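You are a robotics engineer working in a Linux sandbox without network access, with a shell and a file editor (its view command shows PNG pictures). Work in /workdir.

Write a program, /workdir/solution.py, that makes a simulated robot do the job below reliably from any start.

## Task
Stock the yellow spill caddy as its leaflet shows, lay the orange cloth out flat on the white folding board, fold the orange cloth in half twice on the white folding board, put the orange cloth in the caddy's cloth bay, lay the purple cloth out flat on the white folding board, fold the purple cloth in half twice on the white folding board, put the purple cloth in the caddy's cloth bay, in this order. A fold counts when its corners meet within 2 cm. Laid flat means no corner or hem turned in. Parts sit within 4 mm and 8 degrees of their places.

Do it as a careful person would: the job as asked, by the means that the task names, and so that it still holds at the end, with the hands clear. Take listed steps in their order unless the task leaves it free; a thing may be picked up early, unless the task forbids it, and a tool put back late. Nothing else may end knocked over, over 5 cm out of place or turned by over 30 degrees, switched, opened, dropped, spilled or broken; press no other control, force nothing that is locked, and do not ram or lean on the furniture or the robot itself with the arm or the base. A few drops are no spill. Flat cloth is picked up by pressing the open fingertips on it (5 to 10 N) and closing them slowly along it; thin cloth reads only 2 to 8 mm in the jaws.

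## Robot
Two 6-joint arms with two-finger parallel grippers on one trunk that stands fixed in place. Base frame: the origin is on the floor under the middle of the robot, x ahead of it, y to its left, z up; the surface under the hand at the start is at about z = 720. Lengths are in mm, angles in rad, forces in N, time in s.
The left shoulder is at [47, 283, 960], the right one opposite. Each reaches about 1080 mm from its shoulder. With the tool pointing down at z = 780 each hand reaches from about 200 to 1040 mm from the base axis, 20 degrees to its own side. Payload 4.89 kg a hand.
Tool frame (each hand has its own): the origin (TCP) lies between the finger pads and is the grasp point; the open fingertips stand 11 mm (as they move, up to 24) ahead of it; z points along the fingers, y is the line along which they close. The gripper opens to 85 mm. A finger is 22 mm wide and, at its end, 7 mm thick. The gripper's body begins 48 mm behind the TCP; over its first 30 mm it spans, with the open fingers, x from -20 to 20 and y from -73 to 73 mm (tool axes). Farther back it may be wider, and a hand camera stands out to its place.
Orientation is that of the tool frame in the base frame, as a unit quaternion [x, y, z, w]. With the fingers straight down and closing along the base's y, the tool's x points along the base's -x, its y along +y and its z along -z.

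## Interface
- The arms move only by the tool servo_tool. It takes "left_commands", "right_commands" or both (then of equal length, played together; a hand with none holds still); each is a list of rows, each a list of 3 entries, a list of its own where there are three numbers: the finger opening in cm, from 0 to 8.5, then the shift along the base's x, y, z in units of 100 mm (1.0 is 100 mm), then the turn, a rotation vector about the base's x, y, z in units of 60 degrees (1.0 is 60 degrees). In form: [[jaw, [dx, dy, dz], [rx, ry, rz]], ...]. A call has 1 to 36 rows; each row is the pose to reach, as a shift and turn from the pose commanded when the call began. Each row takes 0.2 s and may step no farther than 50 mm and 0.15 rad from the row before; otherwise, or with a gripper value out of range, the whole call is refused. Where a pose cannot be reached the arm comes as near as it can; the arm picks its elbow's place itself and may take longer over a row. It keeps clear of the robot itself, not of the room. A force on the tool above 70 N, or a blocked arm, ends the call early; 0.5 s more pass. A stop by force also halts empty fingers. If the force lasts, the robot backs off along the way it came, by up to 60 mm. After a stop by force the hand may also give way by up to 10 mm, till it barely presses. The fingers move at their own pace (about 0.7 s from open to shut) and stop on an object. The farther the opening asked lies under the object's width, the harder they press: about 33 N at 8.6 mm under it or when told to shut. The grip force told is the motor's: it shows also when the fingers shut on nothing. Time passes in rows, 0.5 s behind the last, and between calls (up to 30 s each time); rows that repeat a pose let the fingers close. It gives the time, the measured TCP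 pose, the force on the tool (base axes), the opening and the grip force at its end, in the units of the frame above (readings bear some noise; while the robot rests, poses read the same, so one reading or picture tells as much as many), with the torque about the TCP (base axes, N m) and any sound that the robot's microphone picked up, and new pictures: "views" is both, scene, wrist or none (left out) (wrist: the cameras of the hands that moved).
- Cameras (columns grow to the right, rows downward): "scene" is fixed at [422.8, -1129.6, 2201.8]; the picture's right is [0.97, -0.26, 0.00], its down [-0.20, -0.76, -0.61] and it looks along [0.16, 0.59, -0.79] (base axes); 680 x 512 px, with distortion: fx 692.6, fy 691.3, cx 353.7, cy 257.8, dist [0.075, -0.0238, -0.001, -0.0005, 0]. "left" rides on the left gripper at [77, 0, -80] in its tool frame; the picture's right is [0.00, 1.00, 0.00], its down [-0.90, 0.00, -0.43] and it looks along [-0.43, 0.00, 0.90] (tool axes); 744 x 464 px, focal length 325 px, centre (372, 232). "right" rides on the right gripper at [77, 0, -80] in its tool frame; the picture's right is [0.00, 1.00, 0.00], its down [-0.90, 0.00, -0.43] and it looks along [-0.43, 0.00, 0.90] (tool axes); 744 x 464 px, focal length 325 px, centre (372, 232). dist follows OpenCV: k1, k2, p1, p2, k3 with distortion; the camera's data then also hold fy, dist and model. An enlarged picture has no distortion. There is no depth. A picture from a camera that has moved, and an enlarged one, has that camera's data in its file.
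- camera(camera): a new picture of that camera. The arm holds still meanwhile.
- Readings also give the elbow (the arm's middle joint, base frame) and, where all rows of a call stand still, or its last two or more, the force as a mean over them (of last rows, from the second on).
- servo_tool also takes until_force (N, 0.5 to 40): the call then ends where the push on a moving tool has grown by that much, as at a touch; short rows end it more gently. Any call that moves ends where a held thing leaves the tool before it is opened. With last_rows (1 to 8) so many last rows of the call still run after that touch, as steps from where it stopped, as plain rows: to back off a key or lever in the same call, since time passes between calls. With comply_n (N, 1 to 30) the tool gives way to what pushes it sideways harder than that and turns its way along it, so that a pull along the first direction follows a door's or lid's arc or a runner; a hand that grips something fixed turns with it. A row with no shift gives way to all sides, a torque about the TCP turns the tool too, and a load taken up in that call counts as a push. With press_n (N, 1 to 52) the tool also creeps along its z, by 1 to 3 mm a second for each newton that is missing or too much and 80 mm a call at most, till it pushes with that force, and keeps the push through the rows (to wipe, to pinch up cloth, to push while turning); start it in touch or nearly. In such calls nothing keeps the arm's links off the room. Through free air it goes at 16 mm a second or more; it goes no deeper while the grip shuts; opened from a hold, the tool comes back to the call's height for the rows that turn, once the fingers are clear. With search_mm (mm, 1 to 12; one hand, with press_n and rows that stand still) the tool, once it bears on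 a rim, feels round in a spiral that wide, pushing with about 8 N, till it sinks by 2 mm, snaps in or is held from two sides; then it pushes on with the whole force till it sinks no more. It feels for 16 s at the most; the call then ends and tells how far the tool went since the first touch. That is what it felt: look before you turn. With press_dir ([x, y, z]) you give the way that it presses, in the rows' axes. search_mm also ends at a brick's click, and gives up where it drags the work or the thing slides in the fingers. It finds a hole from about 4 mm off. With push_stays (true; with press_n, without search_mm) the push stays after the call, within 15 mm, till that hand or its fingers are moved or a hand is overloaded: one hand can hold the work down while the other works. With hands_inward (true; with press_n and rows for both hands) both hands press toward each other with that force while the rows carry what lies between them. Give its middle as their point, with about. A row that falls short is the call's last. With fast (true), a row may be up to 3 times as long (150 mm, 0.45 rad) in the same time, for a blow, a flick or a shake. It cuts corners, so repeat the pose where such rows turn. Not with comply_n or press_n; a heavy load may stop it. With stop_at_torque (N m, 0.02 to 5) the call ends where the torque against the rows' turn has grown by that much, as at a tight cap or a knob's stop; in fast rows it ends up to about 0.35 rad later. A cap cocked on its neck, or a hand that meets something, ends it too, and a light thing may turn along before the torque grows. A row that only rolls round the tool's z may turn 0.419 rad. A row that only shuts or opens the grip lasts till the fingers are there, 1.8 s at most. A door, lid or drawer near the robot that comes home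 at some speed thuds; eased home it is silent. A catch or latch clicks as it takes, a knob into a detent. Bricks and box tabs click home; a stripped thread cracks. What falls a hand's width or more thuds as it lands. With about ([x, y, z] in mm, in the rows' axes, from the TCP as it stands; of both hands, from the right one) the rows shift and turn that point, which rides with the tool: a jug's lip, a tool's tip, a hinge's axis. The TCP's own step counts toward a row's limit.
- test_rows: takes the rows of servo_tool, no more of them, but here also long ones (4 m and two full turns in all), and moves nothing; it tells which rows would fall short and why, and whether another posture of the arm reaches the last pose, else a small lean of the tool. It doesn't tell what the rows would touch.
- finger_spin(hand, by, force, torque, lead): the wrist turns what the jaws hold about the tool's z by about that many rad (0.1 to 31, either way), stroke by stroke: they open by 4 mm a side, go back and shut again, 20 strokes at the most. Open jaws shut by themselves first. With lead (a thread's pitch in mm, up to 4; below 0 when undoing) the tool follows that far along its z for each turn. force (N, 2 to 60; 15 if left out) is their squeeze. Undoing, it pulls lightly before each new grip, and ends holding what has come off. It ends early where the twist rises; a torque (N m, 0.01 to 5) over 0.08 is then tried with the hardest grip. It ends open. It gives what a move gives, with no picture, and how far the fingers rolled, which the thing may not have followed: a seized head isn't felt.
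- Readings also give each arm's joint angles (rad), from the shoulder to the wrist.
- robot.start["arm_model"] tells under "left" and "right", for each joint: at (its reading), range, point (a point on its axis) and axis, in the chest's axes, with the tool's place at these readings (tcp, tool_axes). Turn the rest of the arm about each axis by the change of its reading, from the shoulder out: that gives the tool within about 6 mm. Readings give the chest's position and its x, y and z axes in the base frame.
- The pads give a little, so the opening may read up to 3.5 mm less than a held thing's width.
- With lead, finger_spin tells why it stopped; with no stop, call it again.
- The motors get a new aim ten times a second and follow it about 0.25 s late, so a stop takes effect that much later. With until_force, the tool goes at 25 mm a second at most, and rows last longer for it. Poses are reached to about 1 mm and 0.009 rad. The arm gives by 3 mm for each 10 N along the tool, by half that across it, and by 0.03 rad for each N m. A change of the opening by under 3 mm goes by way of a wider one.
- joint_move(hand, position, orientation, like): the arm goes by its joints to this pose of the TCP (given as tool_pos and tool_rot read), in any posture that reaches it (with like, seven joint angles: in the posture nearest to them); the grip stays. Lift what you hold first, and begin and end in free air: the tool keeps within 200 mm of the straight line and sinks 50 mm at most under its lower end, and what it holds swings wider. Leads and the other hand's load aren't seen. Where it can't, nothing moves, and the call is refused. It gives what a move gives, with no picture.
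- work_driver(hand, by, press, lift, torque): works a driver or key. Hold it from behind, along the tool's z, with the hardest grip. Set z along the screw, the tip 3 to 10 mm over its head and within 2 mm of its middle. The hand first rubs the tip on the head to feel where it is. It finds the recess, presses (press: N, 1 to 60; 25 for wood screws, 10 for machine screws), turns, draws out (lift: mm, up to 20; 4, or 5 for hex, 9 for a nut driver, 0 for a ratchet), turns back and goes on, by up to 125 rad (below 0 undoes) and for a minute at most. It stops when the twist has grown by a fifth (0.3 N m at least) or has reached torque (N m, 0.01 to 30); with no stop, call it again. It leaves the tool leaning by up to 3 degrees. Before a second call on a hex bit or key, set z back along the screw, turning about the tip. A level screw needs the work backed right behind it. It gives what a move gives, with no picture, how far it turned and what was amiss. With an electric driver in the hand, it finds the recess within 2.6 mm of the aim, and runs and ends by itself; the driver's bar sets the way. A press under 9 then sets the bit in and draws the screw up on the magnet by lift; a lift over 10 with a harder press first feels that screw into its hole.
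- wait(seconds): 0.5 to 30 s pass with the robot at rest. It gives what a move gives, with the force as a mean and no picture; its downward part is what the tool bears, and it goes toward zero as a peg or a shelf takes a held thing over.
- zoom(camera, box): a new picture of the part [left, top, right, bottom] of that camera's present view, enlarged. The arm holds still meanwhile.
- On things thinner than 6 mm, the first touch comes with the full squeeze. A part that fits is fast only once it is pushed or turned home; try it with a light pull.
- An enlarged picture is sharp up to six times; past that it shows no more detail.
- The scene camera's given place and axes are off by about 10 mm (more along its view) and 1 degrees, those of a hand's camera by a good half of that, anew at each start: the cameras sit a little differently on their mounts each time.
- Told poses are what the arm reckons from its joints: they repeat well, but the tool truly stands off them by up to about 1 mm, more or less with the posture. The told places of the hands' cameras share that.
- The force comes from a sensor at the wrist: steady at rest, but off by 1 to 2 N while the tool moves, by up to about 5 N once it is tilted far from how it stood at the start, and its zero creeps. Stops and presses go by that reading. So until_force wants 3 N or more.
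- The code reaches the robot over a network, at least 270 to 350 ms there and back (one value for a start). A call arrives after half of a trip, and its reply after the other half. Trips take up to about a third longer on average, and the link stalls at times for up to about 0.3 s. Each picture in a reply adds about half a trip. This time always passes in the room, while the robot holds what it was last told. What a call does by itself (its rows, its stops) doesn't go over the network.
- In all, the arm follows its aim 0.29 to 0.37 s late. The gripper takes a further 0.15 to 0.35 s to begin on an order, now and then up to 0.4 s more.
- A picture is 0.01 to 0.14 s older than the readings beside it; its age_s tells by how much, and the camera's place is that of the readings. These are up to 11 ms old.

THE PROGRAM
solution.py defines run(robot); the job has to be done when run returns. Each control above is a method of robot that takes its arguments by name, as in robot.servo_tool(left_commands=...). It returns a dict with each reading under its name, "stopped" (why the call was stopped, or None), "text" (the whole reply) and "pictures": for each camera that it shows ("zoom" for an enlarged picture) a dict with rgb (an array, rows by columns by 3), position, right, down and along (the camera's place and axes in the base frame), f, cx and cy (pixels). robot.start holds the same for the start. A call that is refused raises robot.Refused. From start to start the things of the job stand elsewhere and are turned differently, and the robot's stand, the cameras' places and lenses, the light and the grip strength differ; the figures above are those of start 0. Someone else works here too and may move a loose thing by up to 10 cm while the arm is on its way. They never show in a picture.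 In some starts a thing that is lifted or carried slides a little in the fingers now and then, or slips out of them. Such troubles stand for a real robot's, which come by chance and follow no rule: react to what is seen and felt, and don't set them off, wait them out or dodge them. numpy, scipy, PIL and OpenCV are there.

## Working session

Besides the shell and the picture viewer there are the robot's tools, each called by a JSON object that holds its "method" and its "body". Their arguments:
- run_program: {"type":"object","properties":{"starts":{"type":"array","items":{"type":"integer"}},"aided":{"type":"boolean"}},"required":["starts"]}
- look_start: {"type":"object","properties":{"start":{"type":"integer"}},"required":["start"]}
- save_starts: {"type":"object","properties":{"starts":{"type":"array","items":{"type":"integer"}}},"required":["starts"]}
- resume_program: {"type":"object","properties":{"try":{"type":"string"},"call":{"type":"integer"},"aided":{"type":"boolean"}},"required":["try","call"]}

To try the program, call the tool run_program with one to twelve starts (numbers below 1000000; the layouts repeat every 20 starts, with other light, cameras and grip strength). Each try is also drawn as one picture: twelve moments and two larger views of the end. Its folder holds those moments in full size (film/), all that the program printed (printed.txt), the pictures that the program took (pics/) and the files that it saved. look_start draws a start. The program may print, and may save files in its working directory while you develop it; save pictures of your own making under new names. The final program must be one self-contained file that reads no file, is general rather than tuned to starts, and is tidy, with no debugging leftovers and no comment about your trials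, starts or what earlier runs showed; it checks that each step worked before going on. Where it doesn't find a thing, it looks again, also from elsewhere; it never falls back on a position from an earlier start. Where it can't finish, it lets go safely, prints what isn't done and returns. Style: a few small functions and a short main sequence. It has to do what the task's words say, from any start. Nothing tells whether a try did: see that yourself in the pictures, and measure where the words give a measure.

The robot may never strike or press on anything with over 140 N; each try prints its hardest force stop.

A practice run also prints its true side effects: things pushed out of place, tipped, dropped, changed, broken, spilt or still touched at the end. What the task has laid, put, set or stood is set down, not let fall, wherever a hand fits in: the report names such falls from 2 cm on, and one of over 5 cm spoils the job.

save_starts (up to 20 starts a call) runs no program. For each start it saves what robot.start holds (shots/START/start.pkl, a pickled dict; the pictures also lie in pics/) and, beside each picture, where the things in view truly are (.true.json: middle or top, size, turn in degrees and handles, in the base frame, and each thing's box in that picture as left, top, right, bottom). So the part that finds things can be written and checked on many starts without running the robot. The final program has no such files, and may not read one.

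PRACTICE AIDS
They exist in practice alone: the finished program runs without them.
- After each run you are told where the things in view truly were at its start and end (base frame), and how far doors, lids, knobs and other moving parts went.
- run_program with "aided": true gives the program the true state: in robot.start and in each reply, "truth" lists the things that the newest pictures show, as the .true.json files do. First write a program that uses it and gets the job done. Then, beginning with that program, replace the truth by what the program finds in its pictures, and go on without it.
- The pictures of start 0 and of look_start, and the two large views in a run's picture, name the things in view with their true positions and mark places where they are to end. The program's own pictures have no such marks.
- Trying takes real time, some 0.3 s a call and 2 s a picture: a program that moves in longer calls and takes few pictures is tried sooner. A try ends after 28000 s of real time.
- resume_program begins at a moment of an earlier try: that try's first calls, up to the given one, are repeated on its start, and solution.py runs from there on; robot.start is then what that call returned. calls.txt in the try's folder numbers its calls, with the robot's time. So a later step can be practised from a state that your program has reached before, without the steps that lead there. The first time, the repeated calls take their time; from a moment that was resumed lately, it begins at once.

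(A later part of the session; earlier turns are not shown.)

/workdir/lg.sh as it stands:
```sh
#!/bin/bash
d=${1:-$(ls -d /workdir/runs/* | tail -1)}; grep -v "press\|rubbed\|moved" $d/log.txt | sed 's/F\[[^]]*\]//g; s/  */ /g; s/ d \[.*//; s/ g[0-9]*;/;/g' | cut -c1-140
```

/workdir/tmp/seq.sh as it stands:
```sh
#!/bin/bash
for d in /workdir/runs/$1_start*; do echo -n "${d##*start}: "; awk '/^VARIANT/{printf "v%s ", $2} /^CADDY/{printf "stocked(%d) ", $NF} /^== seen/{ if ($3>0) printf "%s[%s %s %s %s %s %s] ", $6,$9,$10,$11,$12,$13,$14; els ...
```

```bash
cd /workdir && cat src/b_calib.py src/d_stock.py
```

```text
# ---------------------------------------------------------------- board and calibration

def find_board(view):
    """Centre and corners of the white board, or None."""
    plan = Plan(view, view.point([372, 200], BOARD_Z), 400, BOARD_Z, 2.0)
    pale = plan.rgb.min(axis=2)
    mask = cv2.morphologyEx((pale > 0.68 * np.percentile(pale, 92)).astype(np.uint8), cv2.MORPH_OPEN, disc(16))
    for outline in outlines(mask):
        rect = cv2.minAreaRect(plan.xy(outline).astype(np.float32))
        if np.abs(np.array(rect[1]) - BOARD_SIZE).max() < 25:
            return np.array(rect[0]), cv2.boxPoints(rect)
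    return None


def find_dot(view, near):
    """Pixel of the board's screw head near this place, or None."""
    plan = Plan(view, near, 26, BOARD_Z, 0.5)
    grey = cv2.GaussianBlur(plan.rgb.mean(axis=2), (0, 0), 1)
    around = cv2.morphologyEx(grey, cv2.MORPH_CLOSE, disc(13))
    dark = 1 - grey / (around + 1e-3)
    for outline in outlines((dark > 0.17) & (around > 0.6 * np.percentile(grey, 80))):
        middle, radius = cv2.minEnclosingCircle(outline)
        if 5 < radius < 10.5 and cv2.contourArea(outline) > 2.1 * radius ** 2:
            weight = dark * cv2.circle(np.zeros_like(dark), np.int32(np.round(middle)), int(radius + 3), 1, -1)
            m = cv2.moments(np.maximum(weight - 0.06, 0))
            return view.pixel(at(plan.xy([m['m10'] / m['m00'], m['m01'] / m['m00']]), BOARD_Z))
    return None


def fit_mount(views, dots):
    """The mount error that makes all views agree on the board's four screw heads, or None."""
    seen = [(view.picture, i, find_dot(view, dot)) for view in views for i, dot in enumerate(dots)]
    seen = [s for s in seen if s[2] is not None]
    middle = dots.mean(axis=0)
    bearings = heading(dots[0] - middle) + 90 * np.round((heading((dots - middle).T) - heading(dots[0] - middle)) / 90)

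    def misses(p):
        places = p[6:9] + [at(DOT_RADIUS * toward(b + p[9]), 0) for b in bearings]
        errors = [View(picture, p[:6]).pixel(places[i]) - pixel for picture, i, pixel in seen]
        return np.r_[np.ravel(errors), p[:3] / 40, p[3:6] / 3, (p[8] - BOARD_Z) / 2]

    fit = least_squares(misses, np.r_[np.zeros(6), middle, BOARD_Z, 0], loss='soft_l1', f_scale=0.4)
    fit = least_squares(misses, fit.x, loss='cauchy', f_scale=0.4)
    return fit.x[:6] if (np.abs(fit.fun[:-7]) < 0.8).sum() >= 20 else None


def calibrate(arms, hand):
    """Finds the board, and from it the hand camera's mount error and colour cast; gives the board's centre."""
    side = SIDE[hand]
    for spot in ([780, 0], [780, 150 * side], [700, -100 * side], [860, 0]):
        views = [look_at(arms, hand, at(spot, TABLE_Z), 390, -15 * side, -10)]
        board = find_board(views[0])
        if board is None:
            continue
        centre, corners = board
        for yaw, lean in ((-60, 8), (-110, -5), (-20, 20), (35, -10)):
            views.append(look_at(arms, hand, at(centre, BOARD_Z), 350, yaw * side, lean))
        mount = fit_mount(views, centre + 0.93 * (corners - centre))
        if mount is not None:
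            arms.mount[hand] = mount
            white = np.median(Plan(views[0], centre, 120, BOARD_Z, 4).rgb.reshape(-1, 3), axis=0)
            arms.gain[hand] = 0.8 / white
            park(arms, hand)
            return find_board(View(views[0].picture, mount))[0]
    raise Failed('the folding board was not found')


# ---------------------------------------------------------------- stocking the caddy

# How a tube lies: the middle of its cap's top, and the bearing and rise of its axis toward the cap.
Lie = namedtuple('Lie', 'top bearing rise')
# How the hand holds a tube: its lean from the axis, and the TCP's place under the top and beside the axis.
Grip = namedtuple('Grip', 'lean depth aside')
# The caddy, and where the other tubes stand (None if that is not known).
Scene = namedtuple('Scene', 'caddy others')


def hand_pose(lie, grip):
    frame = spin(lie.bearing) * Rot.from_euler('y', 90 - lie.rise, degrees=True)
    return lie.top + frame.apply([-grip.aside, 0, -grip.depth]), frame * ori(0, grip.lean)


def in_hole(tube, hole, yaw, lift=0.0):
    return Lie(at(hole, BAY_Z + tube.height + lift), yaw, 90)


def ground(points, scene, margin=2.0):
    """Height of whatever is under these points."""
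    offset = points[..., :2] - scene.caddy.centre
    along, across = offset @ toward(scene.caddy.yaw), offset @ toward(scene.caddy.yaw - 90)
    z = np.where((np.abs(along) < CADDY_HALF[0] + margin) & (np.abs(across) < CADDY_HALF[1] + margin), CADDY_TOP, TABLE_Z)
    z = np.where((np.abs(along) < BAY_HALF[0] - margin) & (np.abs(across - BAY_ROW) < BAY_HALF[1] - margin), BAY_Z, z)
    for tube, xy in scene.others.items():
        if xy is not None:
            z = np.where(np.linalg.norm(points[..., :2] - xy, axis=-1) < tube.radius + margin + 2, BAY_Z + tube.height, z)
    return z


def clearance(pos, rot, jaw, scene):
    """The least height of the hand over what is under it."""
    tip, half = tip_length(jaw), jaw / 2
    finger = [(11, half, tip), (11, half + 7, tip), (11, half + 13, tip - 7), (11, half + 13, tip - 38),
              (14, half + 33, tip - 46), (18, 70, -65), (38, 20, -100)]
    edge = np.vstack([np.linspace(a, b, 5) for a, b in zip(finger, finger[1:])])
    boxes = [(x, y, z) for x, z in ((70, -95), (88, -83), (98, -104), (-52, -83), (-52, -121)) for y in (-20, 0, 20)]
    points = pos + rot.apply(np.vstack([edge * [x, y, 1] for x in (-1, -0.5, 0, 0.5, 1) for y in (-1, 1)] + [boxes]))
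    return (points[:, 2] - ground(points, scene)).min()


def locate_caddy(arms):
    for spot, yaw in (([820, -420], -80), ([820, -420], 0), ([780, -520], -40), ([800, -250], -30)):
        view = look_at(arms, 'right', at(spot, CADDY_TOP), 350, yaw, -12)
        caddy = find_caddy(view, Caddy(np.array(spot, float), 0.0))
        if caddy is not None:
            return caddy
    raise Failed('the caddy was not found')


def survey(arms, tube, caddy):
    """Looks over the tubes and the caddy; gives the scene and where this tube seems to stand."""
    spot = np.array([800, -240])
    view = look_at(arms, 'right', at(spot, 780), 320, -90, -5)
    caddy = find_caddy(view, caddy, 6) or locate_caddy(arms)
    turn = TUBES.index(tube)
    others = {other: caddy.place(other.hole, HOLE_ROW) for other in TUBES[:turn]}
    others.update({other: find_tube(view, other, spot, 300) for other in TUBES[turn:]})
    print('   survey', caddy, round(DEBUG['caddy'], 2), list(others.values())[turn:])
    return Scene(caddy, others), others.pop(tube)


def inspect(arms, tube, xy, foot):
    """The tube's top and its label's bearing, if a close look shows it upright at this place; else None."""
    view = look_at(arms, 'right', at(xy, foot + tube.height - 20), 220, -60, 10)
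    seen = find_tube(view, tube, xy, 15, foot)
    print('   inspect', seen, round(DEBUG['tube'][0][0], 2))
    if seen is None or np.linalg.norm(seen - xy) > 4.5:
        return None
    return at(seen, foot + tube.height), find_label(view, tube, seen, foot)


def search_tube(arms, tube, near):
    """Finds how the tube lies or stands, looking at this place first and then all over the table."""
    for spot in (near, [800, -280], [700, -500], [920, -500], [700, -100], [900, -100]):
        views = [look_at(arms, 'right', at(spot, TABLE_Z) + 25 * at(toward(yaw), 0), 330, yaw, -8) for yaw in (-70, 30)]
        score, guess = fit_tube(views, tube, np.array(spot), 170)
        print('   search', spot, round(score, 2), guess)
        if score < 0.3:
            continue
        views = [look_at(arms, 'right', at(guess, 750), 250, yaw, 8) for yaw in (55, -5, -65)]
        score, guess = fit_tube(views, tube, guess, 25)
        print('   closer', round(score, 2), guess)
        if score > 0.5:
            guess[4] = 90 if guess[4] > 82 else 0 if abs(guess[4]) < 4 else guess[4]
            foot, axis = tube_ends(tube, guess[None])
            return Lie((foot + tube.height * axis)[0], *guess[3:])
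    raise Failed(f'the {tube.name} was not found')


def close_on(arms, tube, pos, rot, jaw, careful=False):
    """Comes down on the tube with open fingers and grips it."""
    arms.go({'right': [(pos + 45 * UP, rot, jaw)]}, step=30)
    if arms.go({'right': (pos, rot, jaw)}, step=22, hold=1, **({'until_force': 10} if careful else {})):
        raise Failed(f'the fingers met something at the {tube.name}')
    arms.go({'right': (pos, rot, 0)}, hold=1)
    show(arms, '   gripped')
    if abs(arms.width('right') + 1 - 2 * tube.radius) > 3:
        raise Failed(f'the {tube.name} was not gripped')


def grip_upright(arms, tube, top, label, scene):
    """Grips a standing tube by its cap; gives the grip and the yaw in the hole that best sets the label."""
    row, jaw = scene.caddy.yaw, 2 * tube.radius + 18
    hole, turn = scene.caddy.place(tube.hole, HOLE_ROW), wrap(row + 180 - label)
    options = []
    for yaw in range(-70, 71, 5):
        hole_yaw = row + np.clip(wrap(yaw - row) + turn, -35, 35)
        grips = (Grip(lean, 8, 0) for lean in range(0, 45, 4))
        grip = next((g for g in grips if all(in_reach('right', *hand_pose(lie, g)) for lie in (
            Lie(top + [6, 0, 112], yaw, 90), in_hole(tube, hole + [6, 0], hole_yaw, 108)))), None)
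        if grip is not None:
            tight = max(0, 3 - clearance(*hand_pose(Lie(top, yaw, 90), grip), jaw, scene))
            options.append((abs(wrap(yaw + turn - hole_yaw)) + 0.5 * grip.lean + 0.1 * abs(yaw) + 10 * tight, yaw, hole_yaw, grip))
    if not options:
        raise Failed(f'the {tube.name} or its hole is out of reach')
    _, yaw, hole_yaw, grip = min(options)
    arms.go({'right': (at(top, max(top[2] + 50, SAFE_Z - 15)), ori(yaw, grip.lean), jaw + 12)}, hold=1)
    xy = find_tube(arms.look('right'), tube, top, 8, top[2] - tube.height)
    if xy is None:
        raise Failed(f'the {tube.name} is no longer there')
    print('   upright', xy, 'label', round(wrap(label - 270)), 'yaws', yaw, round(hole_yaw), grip, round(min(options)[0]))
    close_on(arms, tube, *hand_pose(Lie(at(xy, top[2]), yaw, 90), grip), jaw)
    return grip, hole_yaw


def roll_clear(arms, tube, lie, scene):
    """Rolls a lying tube away from the wall beside it with the shut fingertips."""
    middle = lie.top - tube.height / 2 * (spin(lie.bearing) * Rot.from_euler('y', -lie.rise, degrees=True)).apply([1, 0, 0])
    away = min((lie.bearing + 90, lie.bearing - 90), key=lambda a: ground(
        middle[:2] + np.arange(tube.radius, tube.radius + 60)[:, None] * toward(a), scene, 0).mean())
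    rot = ori(wrap(away, 180))
    starts = [middle + at(back * toward(away), tube.radius + 22) for back in range(-7, 10)]
    start = max(starts, key=lambda pos: min(0, clearance(pos, rot, 0, scene)))
    arms.go({'right': [(at(start, SAFE_Z), rot, 0), (start + 14 * UP, rot, 0)]})
    arms.go({'right': (start - 6 * UP, rot, 0)}, step=3, until_force=3)
    show(arms, '   rolling')
    end = arms.pos['right'] + at(45 * toward(away), -0.5)
    arms.go({'right': [(end, rot, 0)]}, step=7)
    arms.go({'right': (at(end, SAFE_Z), rot, 85)})


def grip_fallen(arms, tube, lie, scene, mishaps):
    """Grips a lying tube away from the last mishaps, by its cap if it can then be stood up and else by its middle; None if it is boxed in."""
    jaw, options = min(85, 2 * tube.radius + 16), []
    for tilt, turn, aside, shift in product((-45, -30, -15, 0, 15, 30), (0, -8, 8), range(0, 19, 2), (0, -5, 5)):
        lean = 90 - lie.rise + tilt
        for depth in (10,) if lean <= 50 else (tube.height / 2, 15, tube.height - 15):
            grip, spot = Grip(lean, depth, aside), lie._replace(bearing=lie.bearing + turn)
            pos, rot = hand_pose(lie, grip)[0] + at(shift * toward(lie.bearing + 90), 0), hand_pose(spot, grip)[1]
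            cost = (lean > 50) * (40 + abs(tilt)) + abs(lean - 40) / 4 + 3 * abs(turn) + aside + abs(shift) + abs(depth - 40) / 4
            options.append((cost, grip, pos, rot))
    for _, grip, pos, rot in sorted(options, key=lambda option: option[0]):
        if (grip.lean >= 0 and all(np.linalg.norm(pos[:2] - xy) > 18 for xy in mishaps[-3:]) and clearance(pos, rot, jaw, scene) > 0.5
                and in_reach('right', pos, rot) and in_reach('right', pos + 60 * UP, rot)):
            print('   fallen', lie, grip, pos)
            arms.go({'right': (at(pos, SAFE_Z + 15), rot, jaw)})
            close_on(arms, tube, pos, rot, jaw, careful=True)
            return grip
    return None


def lay_in_bay(arms, tube, grip, caddy):
    """Lays the held tube down in the empty bay, the cap toward the robot."""
    bearing = min(caddy.yaw + 150, 160)
    top = at(caddy.place(-40, BAY_ROW) + tube.height / 2 * toward(bearing), BAY_Z + tube.radius)
    pos, rot = hand_pose(Lie(top, bearing, 0), grip)
    arms.go({'right': [(at(arms.pos['right'], SAFE_Z + 15), None, None), (at(pos, SAFE_Z + 15), rot, None),
                       (pos + 22 * UP, rot, None)]}, step=30)
    arms.go({'right': (pos - 6 * UP, rot, None)}, step=5, until_force=4)
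    release(arms, tube)
    return top


def release(arms, tube):
    arms.go({'right': (None, None, 2 * tube.radius + 16)}, hold=2)
    arms.go({'right': (at(arms.pos['right'], max(SAFE_Z + 10, arms.pos['right'][2])), None, None)}, step=30)


def carry_to_hole(arms, tube, grip, yaw, scene):
    """Carries the held tube, low if the way is free, and sights its hole; gives the caddy and the hole."""
    caddy, start = scene.caddy, arms.pos['right']
    beside = caddy.place(tube.hole, HOLE_ROW) + 70 * toward(yaw + 112)
    way = np.linspace(start[:2], beside, 60)
    free = grip.lean < 28 and grip.aside == 0 and all(
        xy is not None and np.linalg.norm(way - xy, axis=1).min() > tube.radius + other.radius + 14
        for other, xy in scene.others.items())
    pos, rot = hand_pose(in_hole(tube, beside, yaw, 46 if free else 108), grip)
    arms.go({'right': [(at(start, max(pos[2], start[2] + 20)), None, None), (pos, rot, None)]}, step=30, hold=1)
    for bearing in (112, 135, 95):
        hole = find_hole(arms.look('right'), tube, caddy.place(tube.hole, HOLE_ROW))
        print('   hole', 'low' if free else 'high', caddy.place(tube.hole, HOLE_ROW), hole, round(DEBUG['hole'], 2))
        if hole is not None:
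            return caddy, hole
        arms.go({'right': (at(arms.pos['right'], 960), None, None)})
        caddy = locate_caddy(arms)
        beside = caddy.place(tube.hole, HOLE_ROW) + 88 * toward(yaw + bearing)
        arms.go({'right': (*hand_pose(in_hole(tube, beside, yaw, 108), grip), None)}, hold=1)
    raise Failed(f'the hole for the {tube.name} was not found')


def push_home(arms, tube, grip, yaw, hole):
    """Lowers the held tube into its hole, feeling for it if the tube lands on the rim, and lets go."""
    seat, rot = hand_pose(in_hole(tube, hole, yaw), grip)
    arms.go({'right': [(at(seat, arms.pos['right'][2]), rot, None),
                       (at(seat, min(arms.pos['right'][2], seat[2] + 46)), rot, None)]}, step=25, hold=1)
    arms.go({'right': (seat - 10 * UP, rot, None)}, step=5, until_force=8)
    show(arms, '   down %.1f' % (arms.pos['right'][2] - seat[2]))
    if arms.pos['right'][2] > seat[2] + 6:
        arms.go({'right': (None, None, None)}, hold=3, press_n=10, press_dir=[0, 0, -1], search_mm=7)
        show(arms, '   search %.1f' % (arms.pos['right'][2] - seat[2]))
    if arms.pos['right'][2] > seat[2] + 18:
        raise Failed(f'the {tube.name} did not go into its hole')
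    release(arms, tube)


def set_label(arms, tube, hole, scene):
    """Checks that the tube stands in its hole, and turns it there till its label faces as on the leaflet."""
    for _ in range(5):
        found = inspect(arms, tube, hole, BAY_Z)
        if found is None:
            raise Failed(f'the {tube.name} is not in its hole')
        print('   label off', round(wrap(scene.caddy.yaw + 180 - found[1])), found[0][:2] - hole)
        if abs(wrap(scene.caddy.yaw + 180 - found[1])) < 5:
            return
        grip, yaw = grip_upright(arms, tube, *found, scene)
        arms.go({'right': (arms.pos['right'] + 3 * UP, ori(yaw, grip.lean), None)}, hold=1)
        arms.go({'right': (arms.pos['right'] - 8 * UP, None, None)}, step=4, until_force=6)
        release(arms, tube)


def put_down(arms, tube, grip, caddy):
    """Ends a failed attempt: a tube that is still held is stood in the bay, and the hand goes up."""
    if grip is not None and grip.lean <= 50 and arms.jaw['right'] == 0 and arms.width('right') > 2 * tube.radius - 4:
        pos, rot = hand_pose(in_hole(tube, caddy.place(0, BAY_ROW), caddy.yaw), grip)
        high = max(arms.pos['right'][2], pos[2] + 108)
        arms.go({'right': [(at(arms.pos['right'], high), None, None), (at(pos, high), rot, None), (pos + 40 * UP, rot, None)]})
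        arms.go({'right': (pos - 15 * UP, rot, None)}, step=5, until_force=5)
    release(arms, tube)


def stock_tube(arms, tube, caddy):
    """Brings one tube into its hole, from wherever it stands or has fallen; gives the caddy's pose."""
    last_seen, mishaps = None, []
    for _ in range(12):
        grip = None
        try:
            scene, xy = survey(arms, tube, caddy)
            caddy, hole = scene.caddy, scene.caddy.place(tube.hole, HOLE_ROW)
            found = None if xy is None else inspect(arms, tube, xy, float(ground(xy, scene, 0)))
            if found is None:
                lie = search_tube(arms, tube, next(p[:2] for p in (last_seen, xy, caddy.centre) if p is not None))
                last_seen = lie.top
                if lie.rise == 90:
                    found = inspect(arms, tube, lie.top[:2], lie.top[2] - tube.height) or (lie.top, caddy.yaw + 180)
            if found is not None and np.linalg.norm(found[0][:2] - hole) < 5 and found[0][2] < BAY_Z + tube.height + 8:
                hole = found[0][:2]
            else:
                grip, yaw = grip_upright(arms, tube, *found, scene) if found else (grip_fallen(arms, tube, lie, scene, mishaps), caddy.yaw)
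                if grip is None:
                    roll_clear(arms, tube, lie, scene)
                    mishaps.clear()
                    continue
                if grip.lean > 50:
                    last_seen = lay_in_bay(arms, tube, grip, caddy)
                    continue
                caddy, hole = carry_to_hole(arms, tube, grip, yaw, scene)
                push_home(arms, tube, grip, yaw, hole)
            set_label(arms, tube, hole, scene._replace(caddy=caddy))
            return caddy
        except Failed as trouble:
            print('TROUBLE', tube.name, trouble, arms.pos['right'], arms.reply['time'])
            last_seen = arms.pos['right']
            mishaps.append(last_seen[:2])
            put_down(arms, tube, grip, caddy)
    raise Failed(f'the {tube.name} is not in its hole')


def stock_caddy(arms):
    caddy = locate_caddy(arms)
    for tube in TUBES:
        caddy = stock_tube(arms, tube, caddy)
    park(arms, 'right')
    return caddy
```

```bash
cd /workdir && tmp/seq.sh 072; ./lg.sh runs/072_start59 | tail -60
```

```text
57: v01 stocked(256) 0.34 fe 0.58 T153 0.65 S 0.77 T106 0.75 S 0.95 Q-23.4 1.0 Q-8.4 1.0 FOLD 0.51[6 7 274 274 277 277] FOLD 0.26[2 7 9 9 11 13] BAY 0.26[4 11 12 12 14 15] DONE(727) 0.34 fe 0.55 T-106 0.56 S 0.66 T97 0.63 T50 0.65 S 0.98 Q9.1 1.0 FOLD 0.51[4 7 274 275 276 277] FOLD 
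58: v01 stocked(251) 0.34 fe 0.57 T154 0.6 fe 0.89 ! 0.85 T65 0.85 S 0.98 Q16.6 0.99 FOLD 0.51[7 7 272 276 276 280] FOLD 0.27[6 8 8 11 13 18] ! 0.28[6 10 12 12 16 20] ! 0.29[6 10 13 15 16 20] ! 0.29[7 10 13 14 17 20] BAY 0.28[13 13 16 20 23 28] DONE(891) 0.34 fe 0.46 fe 0.54 fe 0.64 T77 0.68 S 
59: v11 stocked(246) 0.34 fe 0.64 T-97 0.76 S 0.98 Q-12.8 1.0 ! 
60: v01 stocked(247) 0.34 fe 0.62 S 0.96 T-174 0.93 S 0.98 T81 0.91 S 0.98 T-86 0.83 ! 0.82 T60 0.8 D 0.42 fe 0.43 D 0.36 D 0.41 D 0.5 D 0.48 fe 0.47 D 0.46 T145 0.48 D 0.48 D 0.49 D 0.47 D 
61: v00 stocked(247) 0.34 fe 0.64 S 0.99 Q5.8 0.99 FOLD 0.52[5 5 275 276 277 278] FOLD 0.28[5 6 8 9 10 11] BAY 0.28[8 9 9 10 10 15] DONE(628) 0.34 fe 0.46 T-97 0.57 ! 0.56 T108 0.59 fe 0.74 S 0.95 Q9.9 0.97 FOLD 0.52[4 10 269 270 275 276] FOLD 0.29[5 7 11 12 14 15] BAY 
62: v10 ! stocked(291) 0.34 fe 0.7 S 0.96 Q6.3 0.99 FOLD 0.53[4 6 274 274 279 279] FOLD 0.28[2 8 9 10 11 15] BAY 0.28[6 8 12 13 13 14] DONE(647) 0.34 fe 0.33 D 0.47 S 0.59 T107 0.58 S 0.79 T96 0.75 S 0.99 Q13.4 0.98 FOLD 0.52[8 15 269 275 276 282] FOLD 
63: v00 stocked(250) 0.34 fe 0.57 T159 0.6 S 0.72 T101 0.68 S 0.96 Q-17.4 1.0 FOLD 0.52[5 5 271 273 274 276] FOLD 0.27[4 6 8 9 11 12] BAY 0.27[8 10 10 11 14 15] DONE(677) 0.34 fe 0.32 fe 0.37 fe 0.54 fe 0.87 S 0.85 T-92 0.87 S 1.0 Q-14.5 1.0 FOLD 0.52[4 5 274 274 274 274] FOLD 
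64: v10 stocked(257) 0.34 fe 0.6 T-102 0.63 S 0.99 Q-19.7 1.0 FOLD 0.52[3 4 274 274 277 277] FOLD 0.26[4 8 10 12 13 14] BAY 0.26[13 15 15 30 31 40] DONE(633) 0.34 fe 0.34 fe 0.64 T-115 0.71 S 0.99 Q13.2 0.99 FOLD 0.52[6 13 274 275 278 279] FOLD 0.26[4 9 12 14 20 22] BAY 0.27[3 9 11 14 15 17] DONE(1031) 
65: v01 stocked(256) 0.34 fe 0.64 S 0.98 Q9.7 1.0 FOLD 0.51[3 5 274 275 278 279] FOLD 0.28[3 6 9 9 10 11] BAY 0.27[5 6 9 9 11 13] DONE(620) 0.34 fe 0.5 T-96 0.58 S 0.74 T90 0.69 T51 0.71 ! 0.69 S 0.88 T88 0.78 S 0.97 Q-23.0 0.99 FOLD 0.51[7 13 271 274 275 277] FOLD 
66: v01 stocked(273) 0.34 fe 0.64 S 0.99 Q8.7 1.0 FOLD 0.51[4 4 275 277 278 280] FOLD 0.28[4 8 9 13 13 14] ! 0.28[4 7 7 14 14 15] BAY 0.28[8 12 13 15 16 23] DONE(726) 0.34 fe 0.31 fe 0.46 fe 0.59 S 0.9 T-88 0.93 S 0.99 Q-11.4 1.0 Q-6.1 1.0 FOLD 0.53[6 12 269 271 275 276] FOLD 
67: v01 stocked(239) 0.34 fe 0.58 T164 0.67 S 0.73 T106 0.72 S 0.95 Q21.3 0.97 FOLD 0.51[5 9 272 273 276 277] FOLD 0.27[4 4 7 20 21 22] BAY 0.27[4 10 13 13 19 22] DONE(671) 0.34 fe 0.53 fe 0.43 T-167 0.41 fe 0.49 S 0.67 T92 0.67 T60 0.68 S 0.99 Q11.3 1.0 Q10.7 0.99 FOLD 0.5[4 8 275 276 277 278] FOLD 
68: v11 stocked(253) 0.34 fe 0.66 T6 0.89 S ! 0.28 D 0.3 D 0.32 fe 0.34 fe 0.36 D 0.42 fe 0.45 D 0.47 S 0.55 T174 0.54 S 0.78 T88 0.76 S 0.98 Q-28.6 1.0 Q-12.0 0.99 Q-7.2 0.98 FOLD 0.52[21 21 259 261 267 268] FOLD 
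 survey Caddy(centre=([ 813.9, -405.5]), yaw=(6.39)) 0.65 [([ 840.9, -179.4]), ([ 701.6, -185.7])]
 inspect [ 841.3 -180.3] 0.99
 upright [ 841.3 -179.7] label -90 yaws 0 6 Grip(lean=0, depth=8, aside=0) 0
 gripped t=194.8 r [ 842 -179 782] w20.7; 
 hole low [ 726.6 -503.8] [ 726.9 -504.9] 0.97
 down -0.4 t=204.2 r [ 727 -505 786] w20.7; stopped in row 12 (right hand): the force on the tool changed by as much as was asked; the comma
 inspect [ 726.7 -505.9] 0.99
 label off -1 [-0.2 -1. ]
 survey Caddy(centre=([ 813.8, -405.4]), yaw=(6.39)) 0.63 [([ 701.4, -185.7])]
 inspect [ 702. -186.4] 0.99
 upright [ 702.1 -186. ] label -93 yaws 0 9 Grip(lean=0, depth=8, aside=0) 0
 gripped t=226.7 r [ 702 -187 788] w16.7; 
 hole low [ 683.8 -508.5] [ 684.1 -509.6] 0.98
 down 0.4 t=235.3 r [ 684 -509 791] w16.7; stopped in row 11 (right hand): the force on the tool changed by as much as was asked; the comman
 inspect [ 684.1 -509.9] 0.98
 label off 0 [-0. -0.3]
CADDY Caddy(centre=([ 813.8, -405.4]), yaw=(6.39)) 246.1
 true [[745, 402, 721], [621, 398, 721], [648, 230, 724], [787, 245, 747]] open 0.34 top 778.0
== seen 0 orange open 0.34 top 778.0 [124 142 165 170 197 227]
 flat? 0.30 [140.3 124.3 167.2 167.6] 29.1 [(94, (0.2)), (62, (5.8)), (135, (0.2)), (80, (2.7))]
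 rated 0.3 [((3.9), ([651., 233.])), ((4.5), ([791., 237.])), ((8.1), ([799., 320.])), ((7.7), ([785., 361.])), ((6.2), ([745., 398.])), ((1
 pairs [((10.2), 'fetch'), ((11.7), 'fetch'), ((12.2), 'fetch'), ((12.5), 'fetch')]
 FETCH [651. 232.6] [622.2 397.7]
 close look [651. 232.6] [(([648.9, 230. ]), 68, 88, (1.1))]
 pinched t=271.9 l [659 260 749] w5.1; 
 true [[803, 384, 721], [558, 353, 714], [658, 100, 731], [755, 188, 727]] open 0.64 top 756.0
== seen 0 orange open 0.64 top 756.0 [131 202 247 257 273 319]
 flat? 0.59 [131.9 224.5 244.1 268.6] 22.5 [(74, (0.4)), (107, (0.7)), (77, (1.4)), (86, (3.0))]
 rated 0.59 [((1.2), ([660., 103.])), ((2.3), ([779., 159.])), ((1.4), ([801., 382.])), ((1.8), ([559., 352.]))]
 pairs [((5.0), 'turn_heap'), ((5.1), 'turn_heap'), ((5.2), 'turn_heap'), ((6.9), 'fetch')]
 TURN -97
 slid t=297.8 l [692 30 740] w72.8; 
 slid t=300.1 l [760 30 740] w72.8; 
 slid t=304.2 l [761 30 740] w72.8; 
 true [[920, -60, 724], [824, 201, 724], [594, 49, 733], [704, -44, 727]] open 0.76 top 747.0
== seen 0 orange open 0.76 top 747.0 [144 217 273 276 278 344]
 flat? 0.70 [232.3 275.1 273.3 155.2] 16.8 [(110, (1.3)), (80, (1.5)), (82, (2.0)), (77, (0.4))]
 rated 0.7 [((0.9), ([918., -58.])), ((1.2), ([824., 200.])), ((2.7), ([598., 47.])), ((2.5), ([687., -80.]))]
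 pairs [((2.4), 'spread'), ((7.4), 'turn_heap'), ((7.6), 'turn_heap'), ((9.2), 'fetch')]
 close look [823.6 200.3] [(([824.1, 201.3]), -108, 82, (1.1))]
 close look [918.4 -58. ] [(([919.5, -59.1]), 146, 76, (1.0))]
 pinched t=331.6 l [819 163 749] w2.4; r [890 -31 750] w2.4; 
 SPREAD far
 true [[928, -108, 726], [923, 166, 724], [657, 180, 732], [647, -94, 724]] open 0.98 top 733.0
== seen 0 orange open 0.98 top 733.0 [266 274 274 281 379 396]
 flat? 0.91 [277.8 269.6 267.2 271.4] 12.3 [(86, (2.5)), (71, (0.8)), (75, (3.0)), (85, (0.2))]
 rectangle? [277.8 269.6 267.2 271.4] 12.3 0.93
 SQUARE -12.8
 slid t=374.1 l [872 137 740] w72.8; r [707 -66 741] w72.4; 
 true [[926, -109, 726], [929, 168, 724], [658, 179, 732], [645, -97, 724]] open 1.0 top 732.0
== seen 0 orange open 1.0 top 732.0 [271 276 277 281 388 393]
 flat? 0.93 [279.7 272.5 269.9 272.6] 12.4 [(85, (2.5)), (71, (0.6)), (80, (1.7)), (89, (0.5))]
 rectangle? [279.7 272.5 269.9 272.6] 12.4 0.95
 slid t=393.7 l [663 124 740] w72.8; r [663 -65 740] w72.8; 
 true [[845, -104, 727], [836, 170, 724], [558, 167, 723], [572, -107, 708]] open 0.99 top 731.0
 rectangle? [269.3 269.5 275.3 270.9] 12.5 0.92
== edge orange open 0.99 top 731.0 [274 274 275 278 383 395]
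 front [ 562.9 -105.8 842.5 -102.5 836. 166.9 560.5 164.8]
TROUBLE orange cloth a move was stopped (stopped in row 2 (right hand): the held thing left the tool; the commanded pose is now the measured
Not done: a move was stopped (stopped in row 14 (left hand): the force on the tool passed its limit at 90 N (the readings are from after the
```

```bash
cd /workdir && ./lg.sh runs/072_start60 | grep -n "flat?\|== seen\|SPREAD\|TURN\|FETCH\|DRAG\|rectangle" | head -60; ls runs/072_start59; tail -30 runs/072_start59/calls.txt | cut -c1-200
```

```text
53:== seen 0 orange open 0.34 top 778.0 [124 142 165 170 197 227]
54: flat? 0.30 [140.7 167.9 124.8 167.5] 27.7 [(92, (0.8)), (63, (5.2)), (51, (10.4)), (81, (1.9))]
57: FETCH [650.9 233.7] [622.4 398.7]
61:== seen 0 orange open 0.62 top 761.0 [120 203 259 274 297 320]
62: flat? 0.57 [116.8 253.2 206.7 271. ] 28.2 [(74, (0.5)), (85, (2.3)), (86, (2.7)), (78, (1.8))]
68: SPREAD far
70:== seen 0 orange open 0.96 top 744.0 [245 259 273 280 359 388]
71: flat? 0.89 [249.4 263.5 250.9 276.2] 12.4 [(85, (0.5)), (122, (1.7)), (78, (0.5)), (82, (2.3))]
74: TURN -174
79:== seen 0 orange open 0.93 top 746.0 [244 252 262 280 350 382]
80: flat? 0.86 [258.6 276.5 245.8 251.2] 16.9 [(60, (3.5)), (79, (3.0)), (85, (0.5)), (131, (0.9))]
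86: SPREAD far
88:== seen 0 orange open 0.98 top 736.0 [250 259 272 276 350 396]
89: flat? 0.91 [269.5 257. 254.5 273.6] 11.6 [(72, (2.2)), (79, (1.1)), (84, (0.4)), (130, (1.2))]
92: TURN 81
97:== seen 0 orange open 0.91 top 750.0 [226 245 272 276 338 379]
98: flat? 0.84 [273.9 268.6 223.8 250. ] 16.3 [(126, (1.5)), (72, (2.4)), (82, (0.4)), (73, (1.0))]
104: SPREAD far
106:== seen 0 orange open 0.98 top 736.0 [247 275 276 277 360 399]
107: flat? 0.92 [274.4 270.6 273. 252.5] 13.8 [(121, (1.9)), (61, (1.8)), (84, (1.1)), (84, (0.5))]
110: TURN -86
115:== seen 0 orange open 0.83 top 745.0 [156 269 275 275 327 356]
116: flat? 0.76 [270.9 263.7 161. 273.6] 28.6 [(56, (1.8)), (82, (1.4)), (86, (0.3)), (128, (1.2))]
124:== seen 0 orange open 0.82 top 744.0 [147 259 275 277 320 350]
125: flat? 0.75 [274.5 258.7 152.7 275.5] 29.2 [(63, (2.3)), (68, (4.2)), (85, (1.1)), (126, (1.7))]
128: TURN 60
133:== seen 0 orange open 0.8 top 748.0 [182 236 271 272 324 358]
134: flat? 0.74 [236.5 268.9 188.3 267.4] 30.9 [(34, (6.3)), (70, (3.7)), (82, (0.6)), (126, (1.4))]
137: DRAG left Corner(xy=([944.5, 32.3]), inward=(179.93), angle=(70.22), blunt=(3.67))
141:== seen 0 orange open 0.42 top 760.0 [ 72 137 154 166 230 309]
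144: FETCH [794.5 172.2] [672.6 85.3]
148:== seen 0 orange open 0.43 top 761.0 [ 74 138 165 209 212 315]
151: DRAG right Corner(xy=([807.9, -61.7]), inward=(105.22), angle=(68.07), blunt=(3.70))
155:== seen 0 orange open 0.36 top 771.0 [ 61 123 130 171 226 266]
158: DRAG right Corner(xy=([ 791.2, -150.9]), inward=(105.68), angle=(17.13), blunt=(34.75))
162:== seen 0 orange open 0.41 top 763.0 [ 20 132 134 193 208 303]
165: DRAG left Corner(xy=([763.4, 161.7]), inward=(-122.21), angle=(98.43), blunt=(0.48))
169:== seen 0 orange open 0.5 top 752.0 [ 17 144 157 216 229 337]
172: DRAG left Corner(xy=([657.9, 156.7]), inward=(-49.56), angle=(82.51), blunt=(1.07))
176:== seen 0 orange open 0.48 top 758.0 [ 45 145 175 181 220 339]
179: FETCH [808.7 198.2] [682.9 94.3]
183:== seen 0 orange open 0.47 top 754.0 [ 45 146 173 179 218 332]
186: DRAG right Corner(xy=([796.8, -55. ]), inward=(83.47), angle=(59.17), blunt=(5.06))
190:== seen 0 orange open 0.46 top 757.0 [ 30 144 161 180 209 328]
193: TURN 145
198:== seen 0 orange open 0.48 top 752.0 [ 31 164 176 177 207 326]
201: DRAG right Corner(xy=([650.1, -88.1]), inward=(53.81), angle=(83.34), blunt=(2.03))
205:== seen 0 orange open 0.48 top 755.0 [ 36 120 147 189 224 329]
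208: DRAG left Corner(xy=([621.4, 148.9]), inward=(-51.32), angle=(62.41), blunt=(4.78))
212:== seen 0 orange open 0.49 top 754.0 [ 4 167 171 175 178 333]
215: DRAG left Corner(xy=([799.3, 202.6]), inward=(-100.90), angle=(99.20), blunt=(0.40))
219:== seen 0 orange open 0.47 top 757.0 [ 36 132 167 175 204 324]
222: DRAG left Corner(xy=([678.7, 165.2]), inward=(-66.74), angle=(78.87), blunt=(1.47))
calls.txt
film
film.png
log.txt
pics
printed.txt
solution.py
185 365.7 s zoom
186 370.4 s servo_tool
187 372.4 s servo_tool
188 374.1 s servo_tool
189 375.6 s servo_tool
190 379.7 s servo_tool
191 383.5 s servo_tool
192 383.9 s camera
193 384.5 s zoom
194 389.2 s servo_tool
195 391.1 s servo_tool
196 393.7 s servo_tool
197 395.2 s servo_tool
198 399.2 s servo_tool
199 403.0 s servo_tool
200 403.3 s camera
201 404.0 s zoom
202 408.1 s servo_tool
203 408.4 s camera
204 408.9 s camera
205 412.0 s servo_tool
206 416.1 s servo_tool
207 417.6 s servo_tool
208 419.7 s servo_tool
209 425.1 s servo_tool
210 433.3 s servo_tool
211 441.4 s servo_tool
212 442.9 s servo_tool
213 447.2 s servo_tool
214 452.2 s servo_tool
```

```bash
cd /workdir && cat tmp/pick.py; cat tmp/data.py; ls runs/072_start60/pics | sed -n 55,90p; grep -n "zoom" runs/072_start60/calls.txt | head -30
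```

```text
"""pick.py RUN 'condition on prev move m, open o, tag' cols width max : montage of zooms with the log's verdicts"""
import sys,glob,os,cv2,numpy as np,re
def entries(d):
    zs=sorted(glob.glob(d+'/pics/*zoom.png'),key=lambda f:int(os.path.basename(f).split('_')[0])); out=[]; m='-'
    L=open(d+'/log.txt').read().split('\n'); k=0; tr=None
    for i,l in enumerate(L):
        s=l.strip()
        if s.startswith('true'): tr=np.array(eval(s[5:s.index(']]')+2]))
        for key in ('SPREAD','TURN','FETCH','DRAG','FOLDED','CARRY','CENTRE','TROUBLE','SQUARE'):
            if s.startswith(key): m=key
        if s.startswith('== ') and k<len(zs):
            out.append(dict(f=zs[k],m=m,o=float(s.split('open')[1].split()[0]),tag=s.split()[1],purple='purple' in s,true=tr,s=d.split('start')[1],line=i,L=L)); k+=1; m='-'
    return out
if __name__=='__main__':
    run,cond,cols,w,mx=sys.argv[1],sys.argv[2],int(sys.argv[3]),int(sys.argv[4]),int(sys.argv[5]); ims=[]
    for d in sorted(glob.glob(f'/workdir/runs/{run}_start*')):
        for e in entries(d):
            if eval(cond,{},e):
                im=cv2.resize(cv2.imread(e['f']),(w,w*464//744),interpolation=cv2.INTER_AREA)
                if e['purple']: im=cv2.LUT(im,(255*(np.arange(256)/255)**0.6).astype(np.uint8))
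                cv2.putText(im,'%s:%s %s %.2f'%(e['s'],os.path.basename(e['f'])[:-9],e['m'][:2],e['o']),(2,12),0,0.45,(0,255,255),1); ims.append(im)
    print(len(ims)); ims=ims[:mx]; ims+=[ims[0]*0]*(-len(ims)%cols)
    cv2.imwrite('/workdir/tmp/m.png',np.vstack([np.hstack(ims[i:i+cols]) for i in range(0,len(ims),cols)]))
"""dataset of (view, true corners) for each find_cloth zoom in a run"""
import re,glob,json,os,numpy as np,cv2
G={}
exec(''.join(open(f).read() for f in sorted(glob.glob('/workdir/src/[a-y]_*.py')) if not f.endswith('dev.py')),G)
G['print']=lambda *a,**k:None
def nums(s): return np.array([float(x) for x in re.findall(r'-?\d+\.?\d*(?:e-?\d+)?',s.replace('float32',''))])
def load(d):
    L=open(d+'/log.txt').read().split('\n')
    cal=[l for l in L if l.startswith('CAL')]
    if not cal: return []
    v=nums(cal[0]); mount={'left':v[2:8],'right':v[8:14]}; gain={'left':v[14:17],'right':v[17:20]}
    zs=sorted(glob.glob(d+'/pics/*zoom.png'),key=lambda f:int(os.path.basename(f).split('_')[0])); out=[]; tr=None; seen=[]
    for l in L:
        if l.strip().startswith('true'): tr=(np.array(json.loads(l[l.index('[['):l.index(']]')+2])),float(l.split('open')[1].split()[0]))
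        if l.startswith('== '): seen.append((tr,l))
    for f,(tr,l) in zip(zs,seen):
        p=json.load(open(f[:-4]+'.json')); p['rgb']=cv2.imread(f)[...,::-1].copy()
        n=int(os.path.basename(f).split('_')[0]); h='left' if glob.glob(d+'/pics/%03d_left.png'%(n-1)) else 'right'
        out.append(dict(f=f,view=G['View'](p,mount[h],gain[h]),true=tr[0],open=tr[1],cloth=G['CLOTHS']['purple' in l],tag=l))
    return out
090_right.json
090_right.png
097_right.json
097_right.png
100_right.json
100_right.png
102_right.json
102_right.png
104_right.json
104_right.png
110_right.json
110_right.png
118_right.json
118_right.png
120_right.json
120_right.png
122_right.json
122_right.png
125_right.json
125_right.png
130_right.json
130_right.png
137_right.json
137_right.png
140_right.json
140_right.png
142_right.json
142_right.png
144_right.json
144_right.png
150_right.json
150_right.png
157_right.json
157_right.png
160_left.json
160_left.png
133:133 253.1 s zoom
149:149 288.9 s zoom
171:171 343.3 s zoom
182:182 368.0 s zoom
203:203 418.7 s zoom
216:216 441.2 s zoom
237:237 492.6 s zoom
248:248 513.2 s zoom
262:262 544.9 s zoom
273:273 564.2 s zoom
289:289 613.1 s zoom
303:303 643.2 s zoom
319:319 683.8 s zoom
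335:335 726.4 s zoom
350:350 767.5 s zoom
365:365 804.7 s zoom
379:379 838.2 s zoom
395:395 878.8 s zoom
404:404 899.3 s zoom
422:422 947.5 s zoom
437:437 984.5 s zoom
452:452 1025.7 s zoom
```

```bash
cd /workdir && python3 tmp/pick.py 072 "s=='60'" 4 440 12
```

```text
22
```

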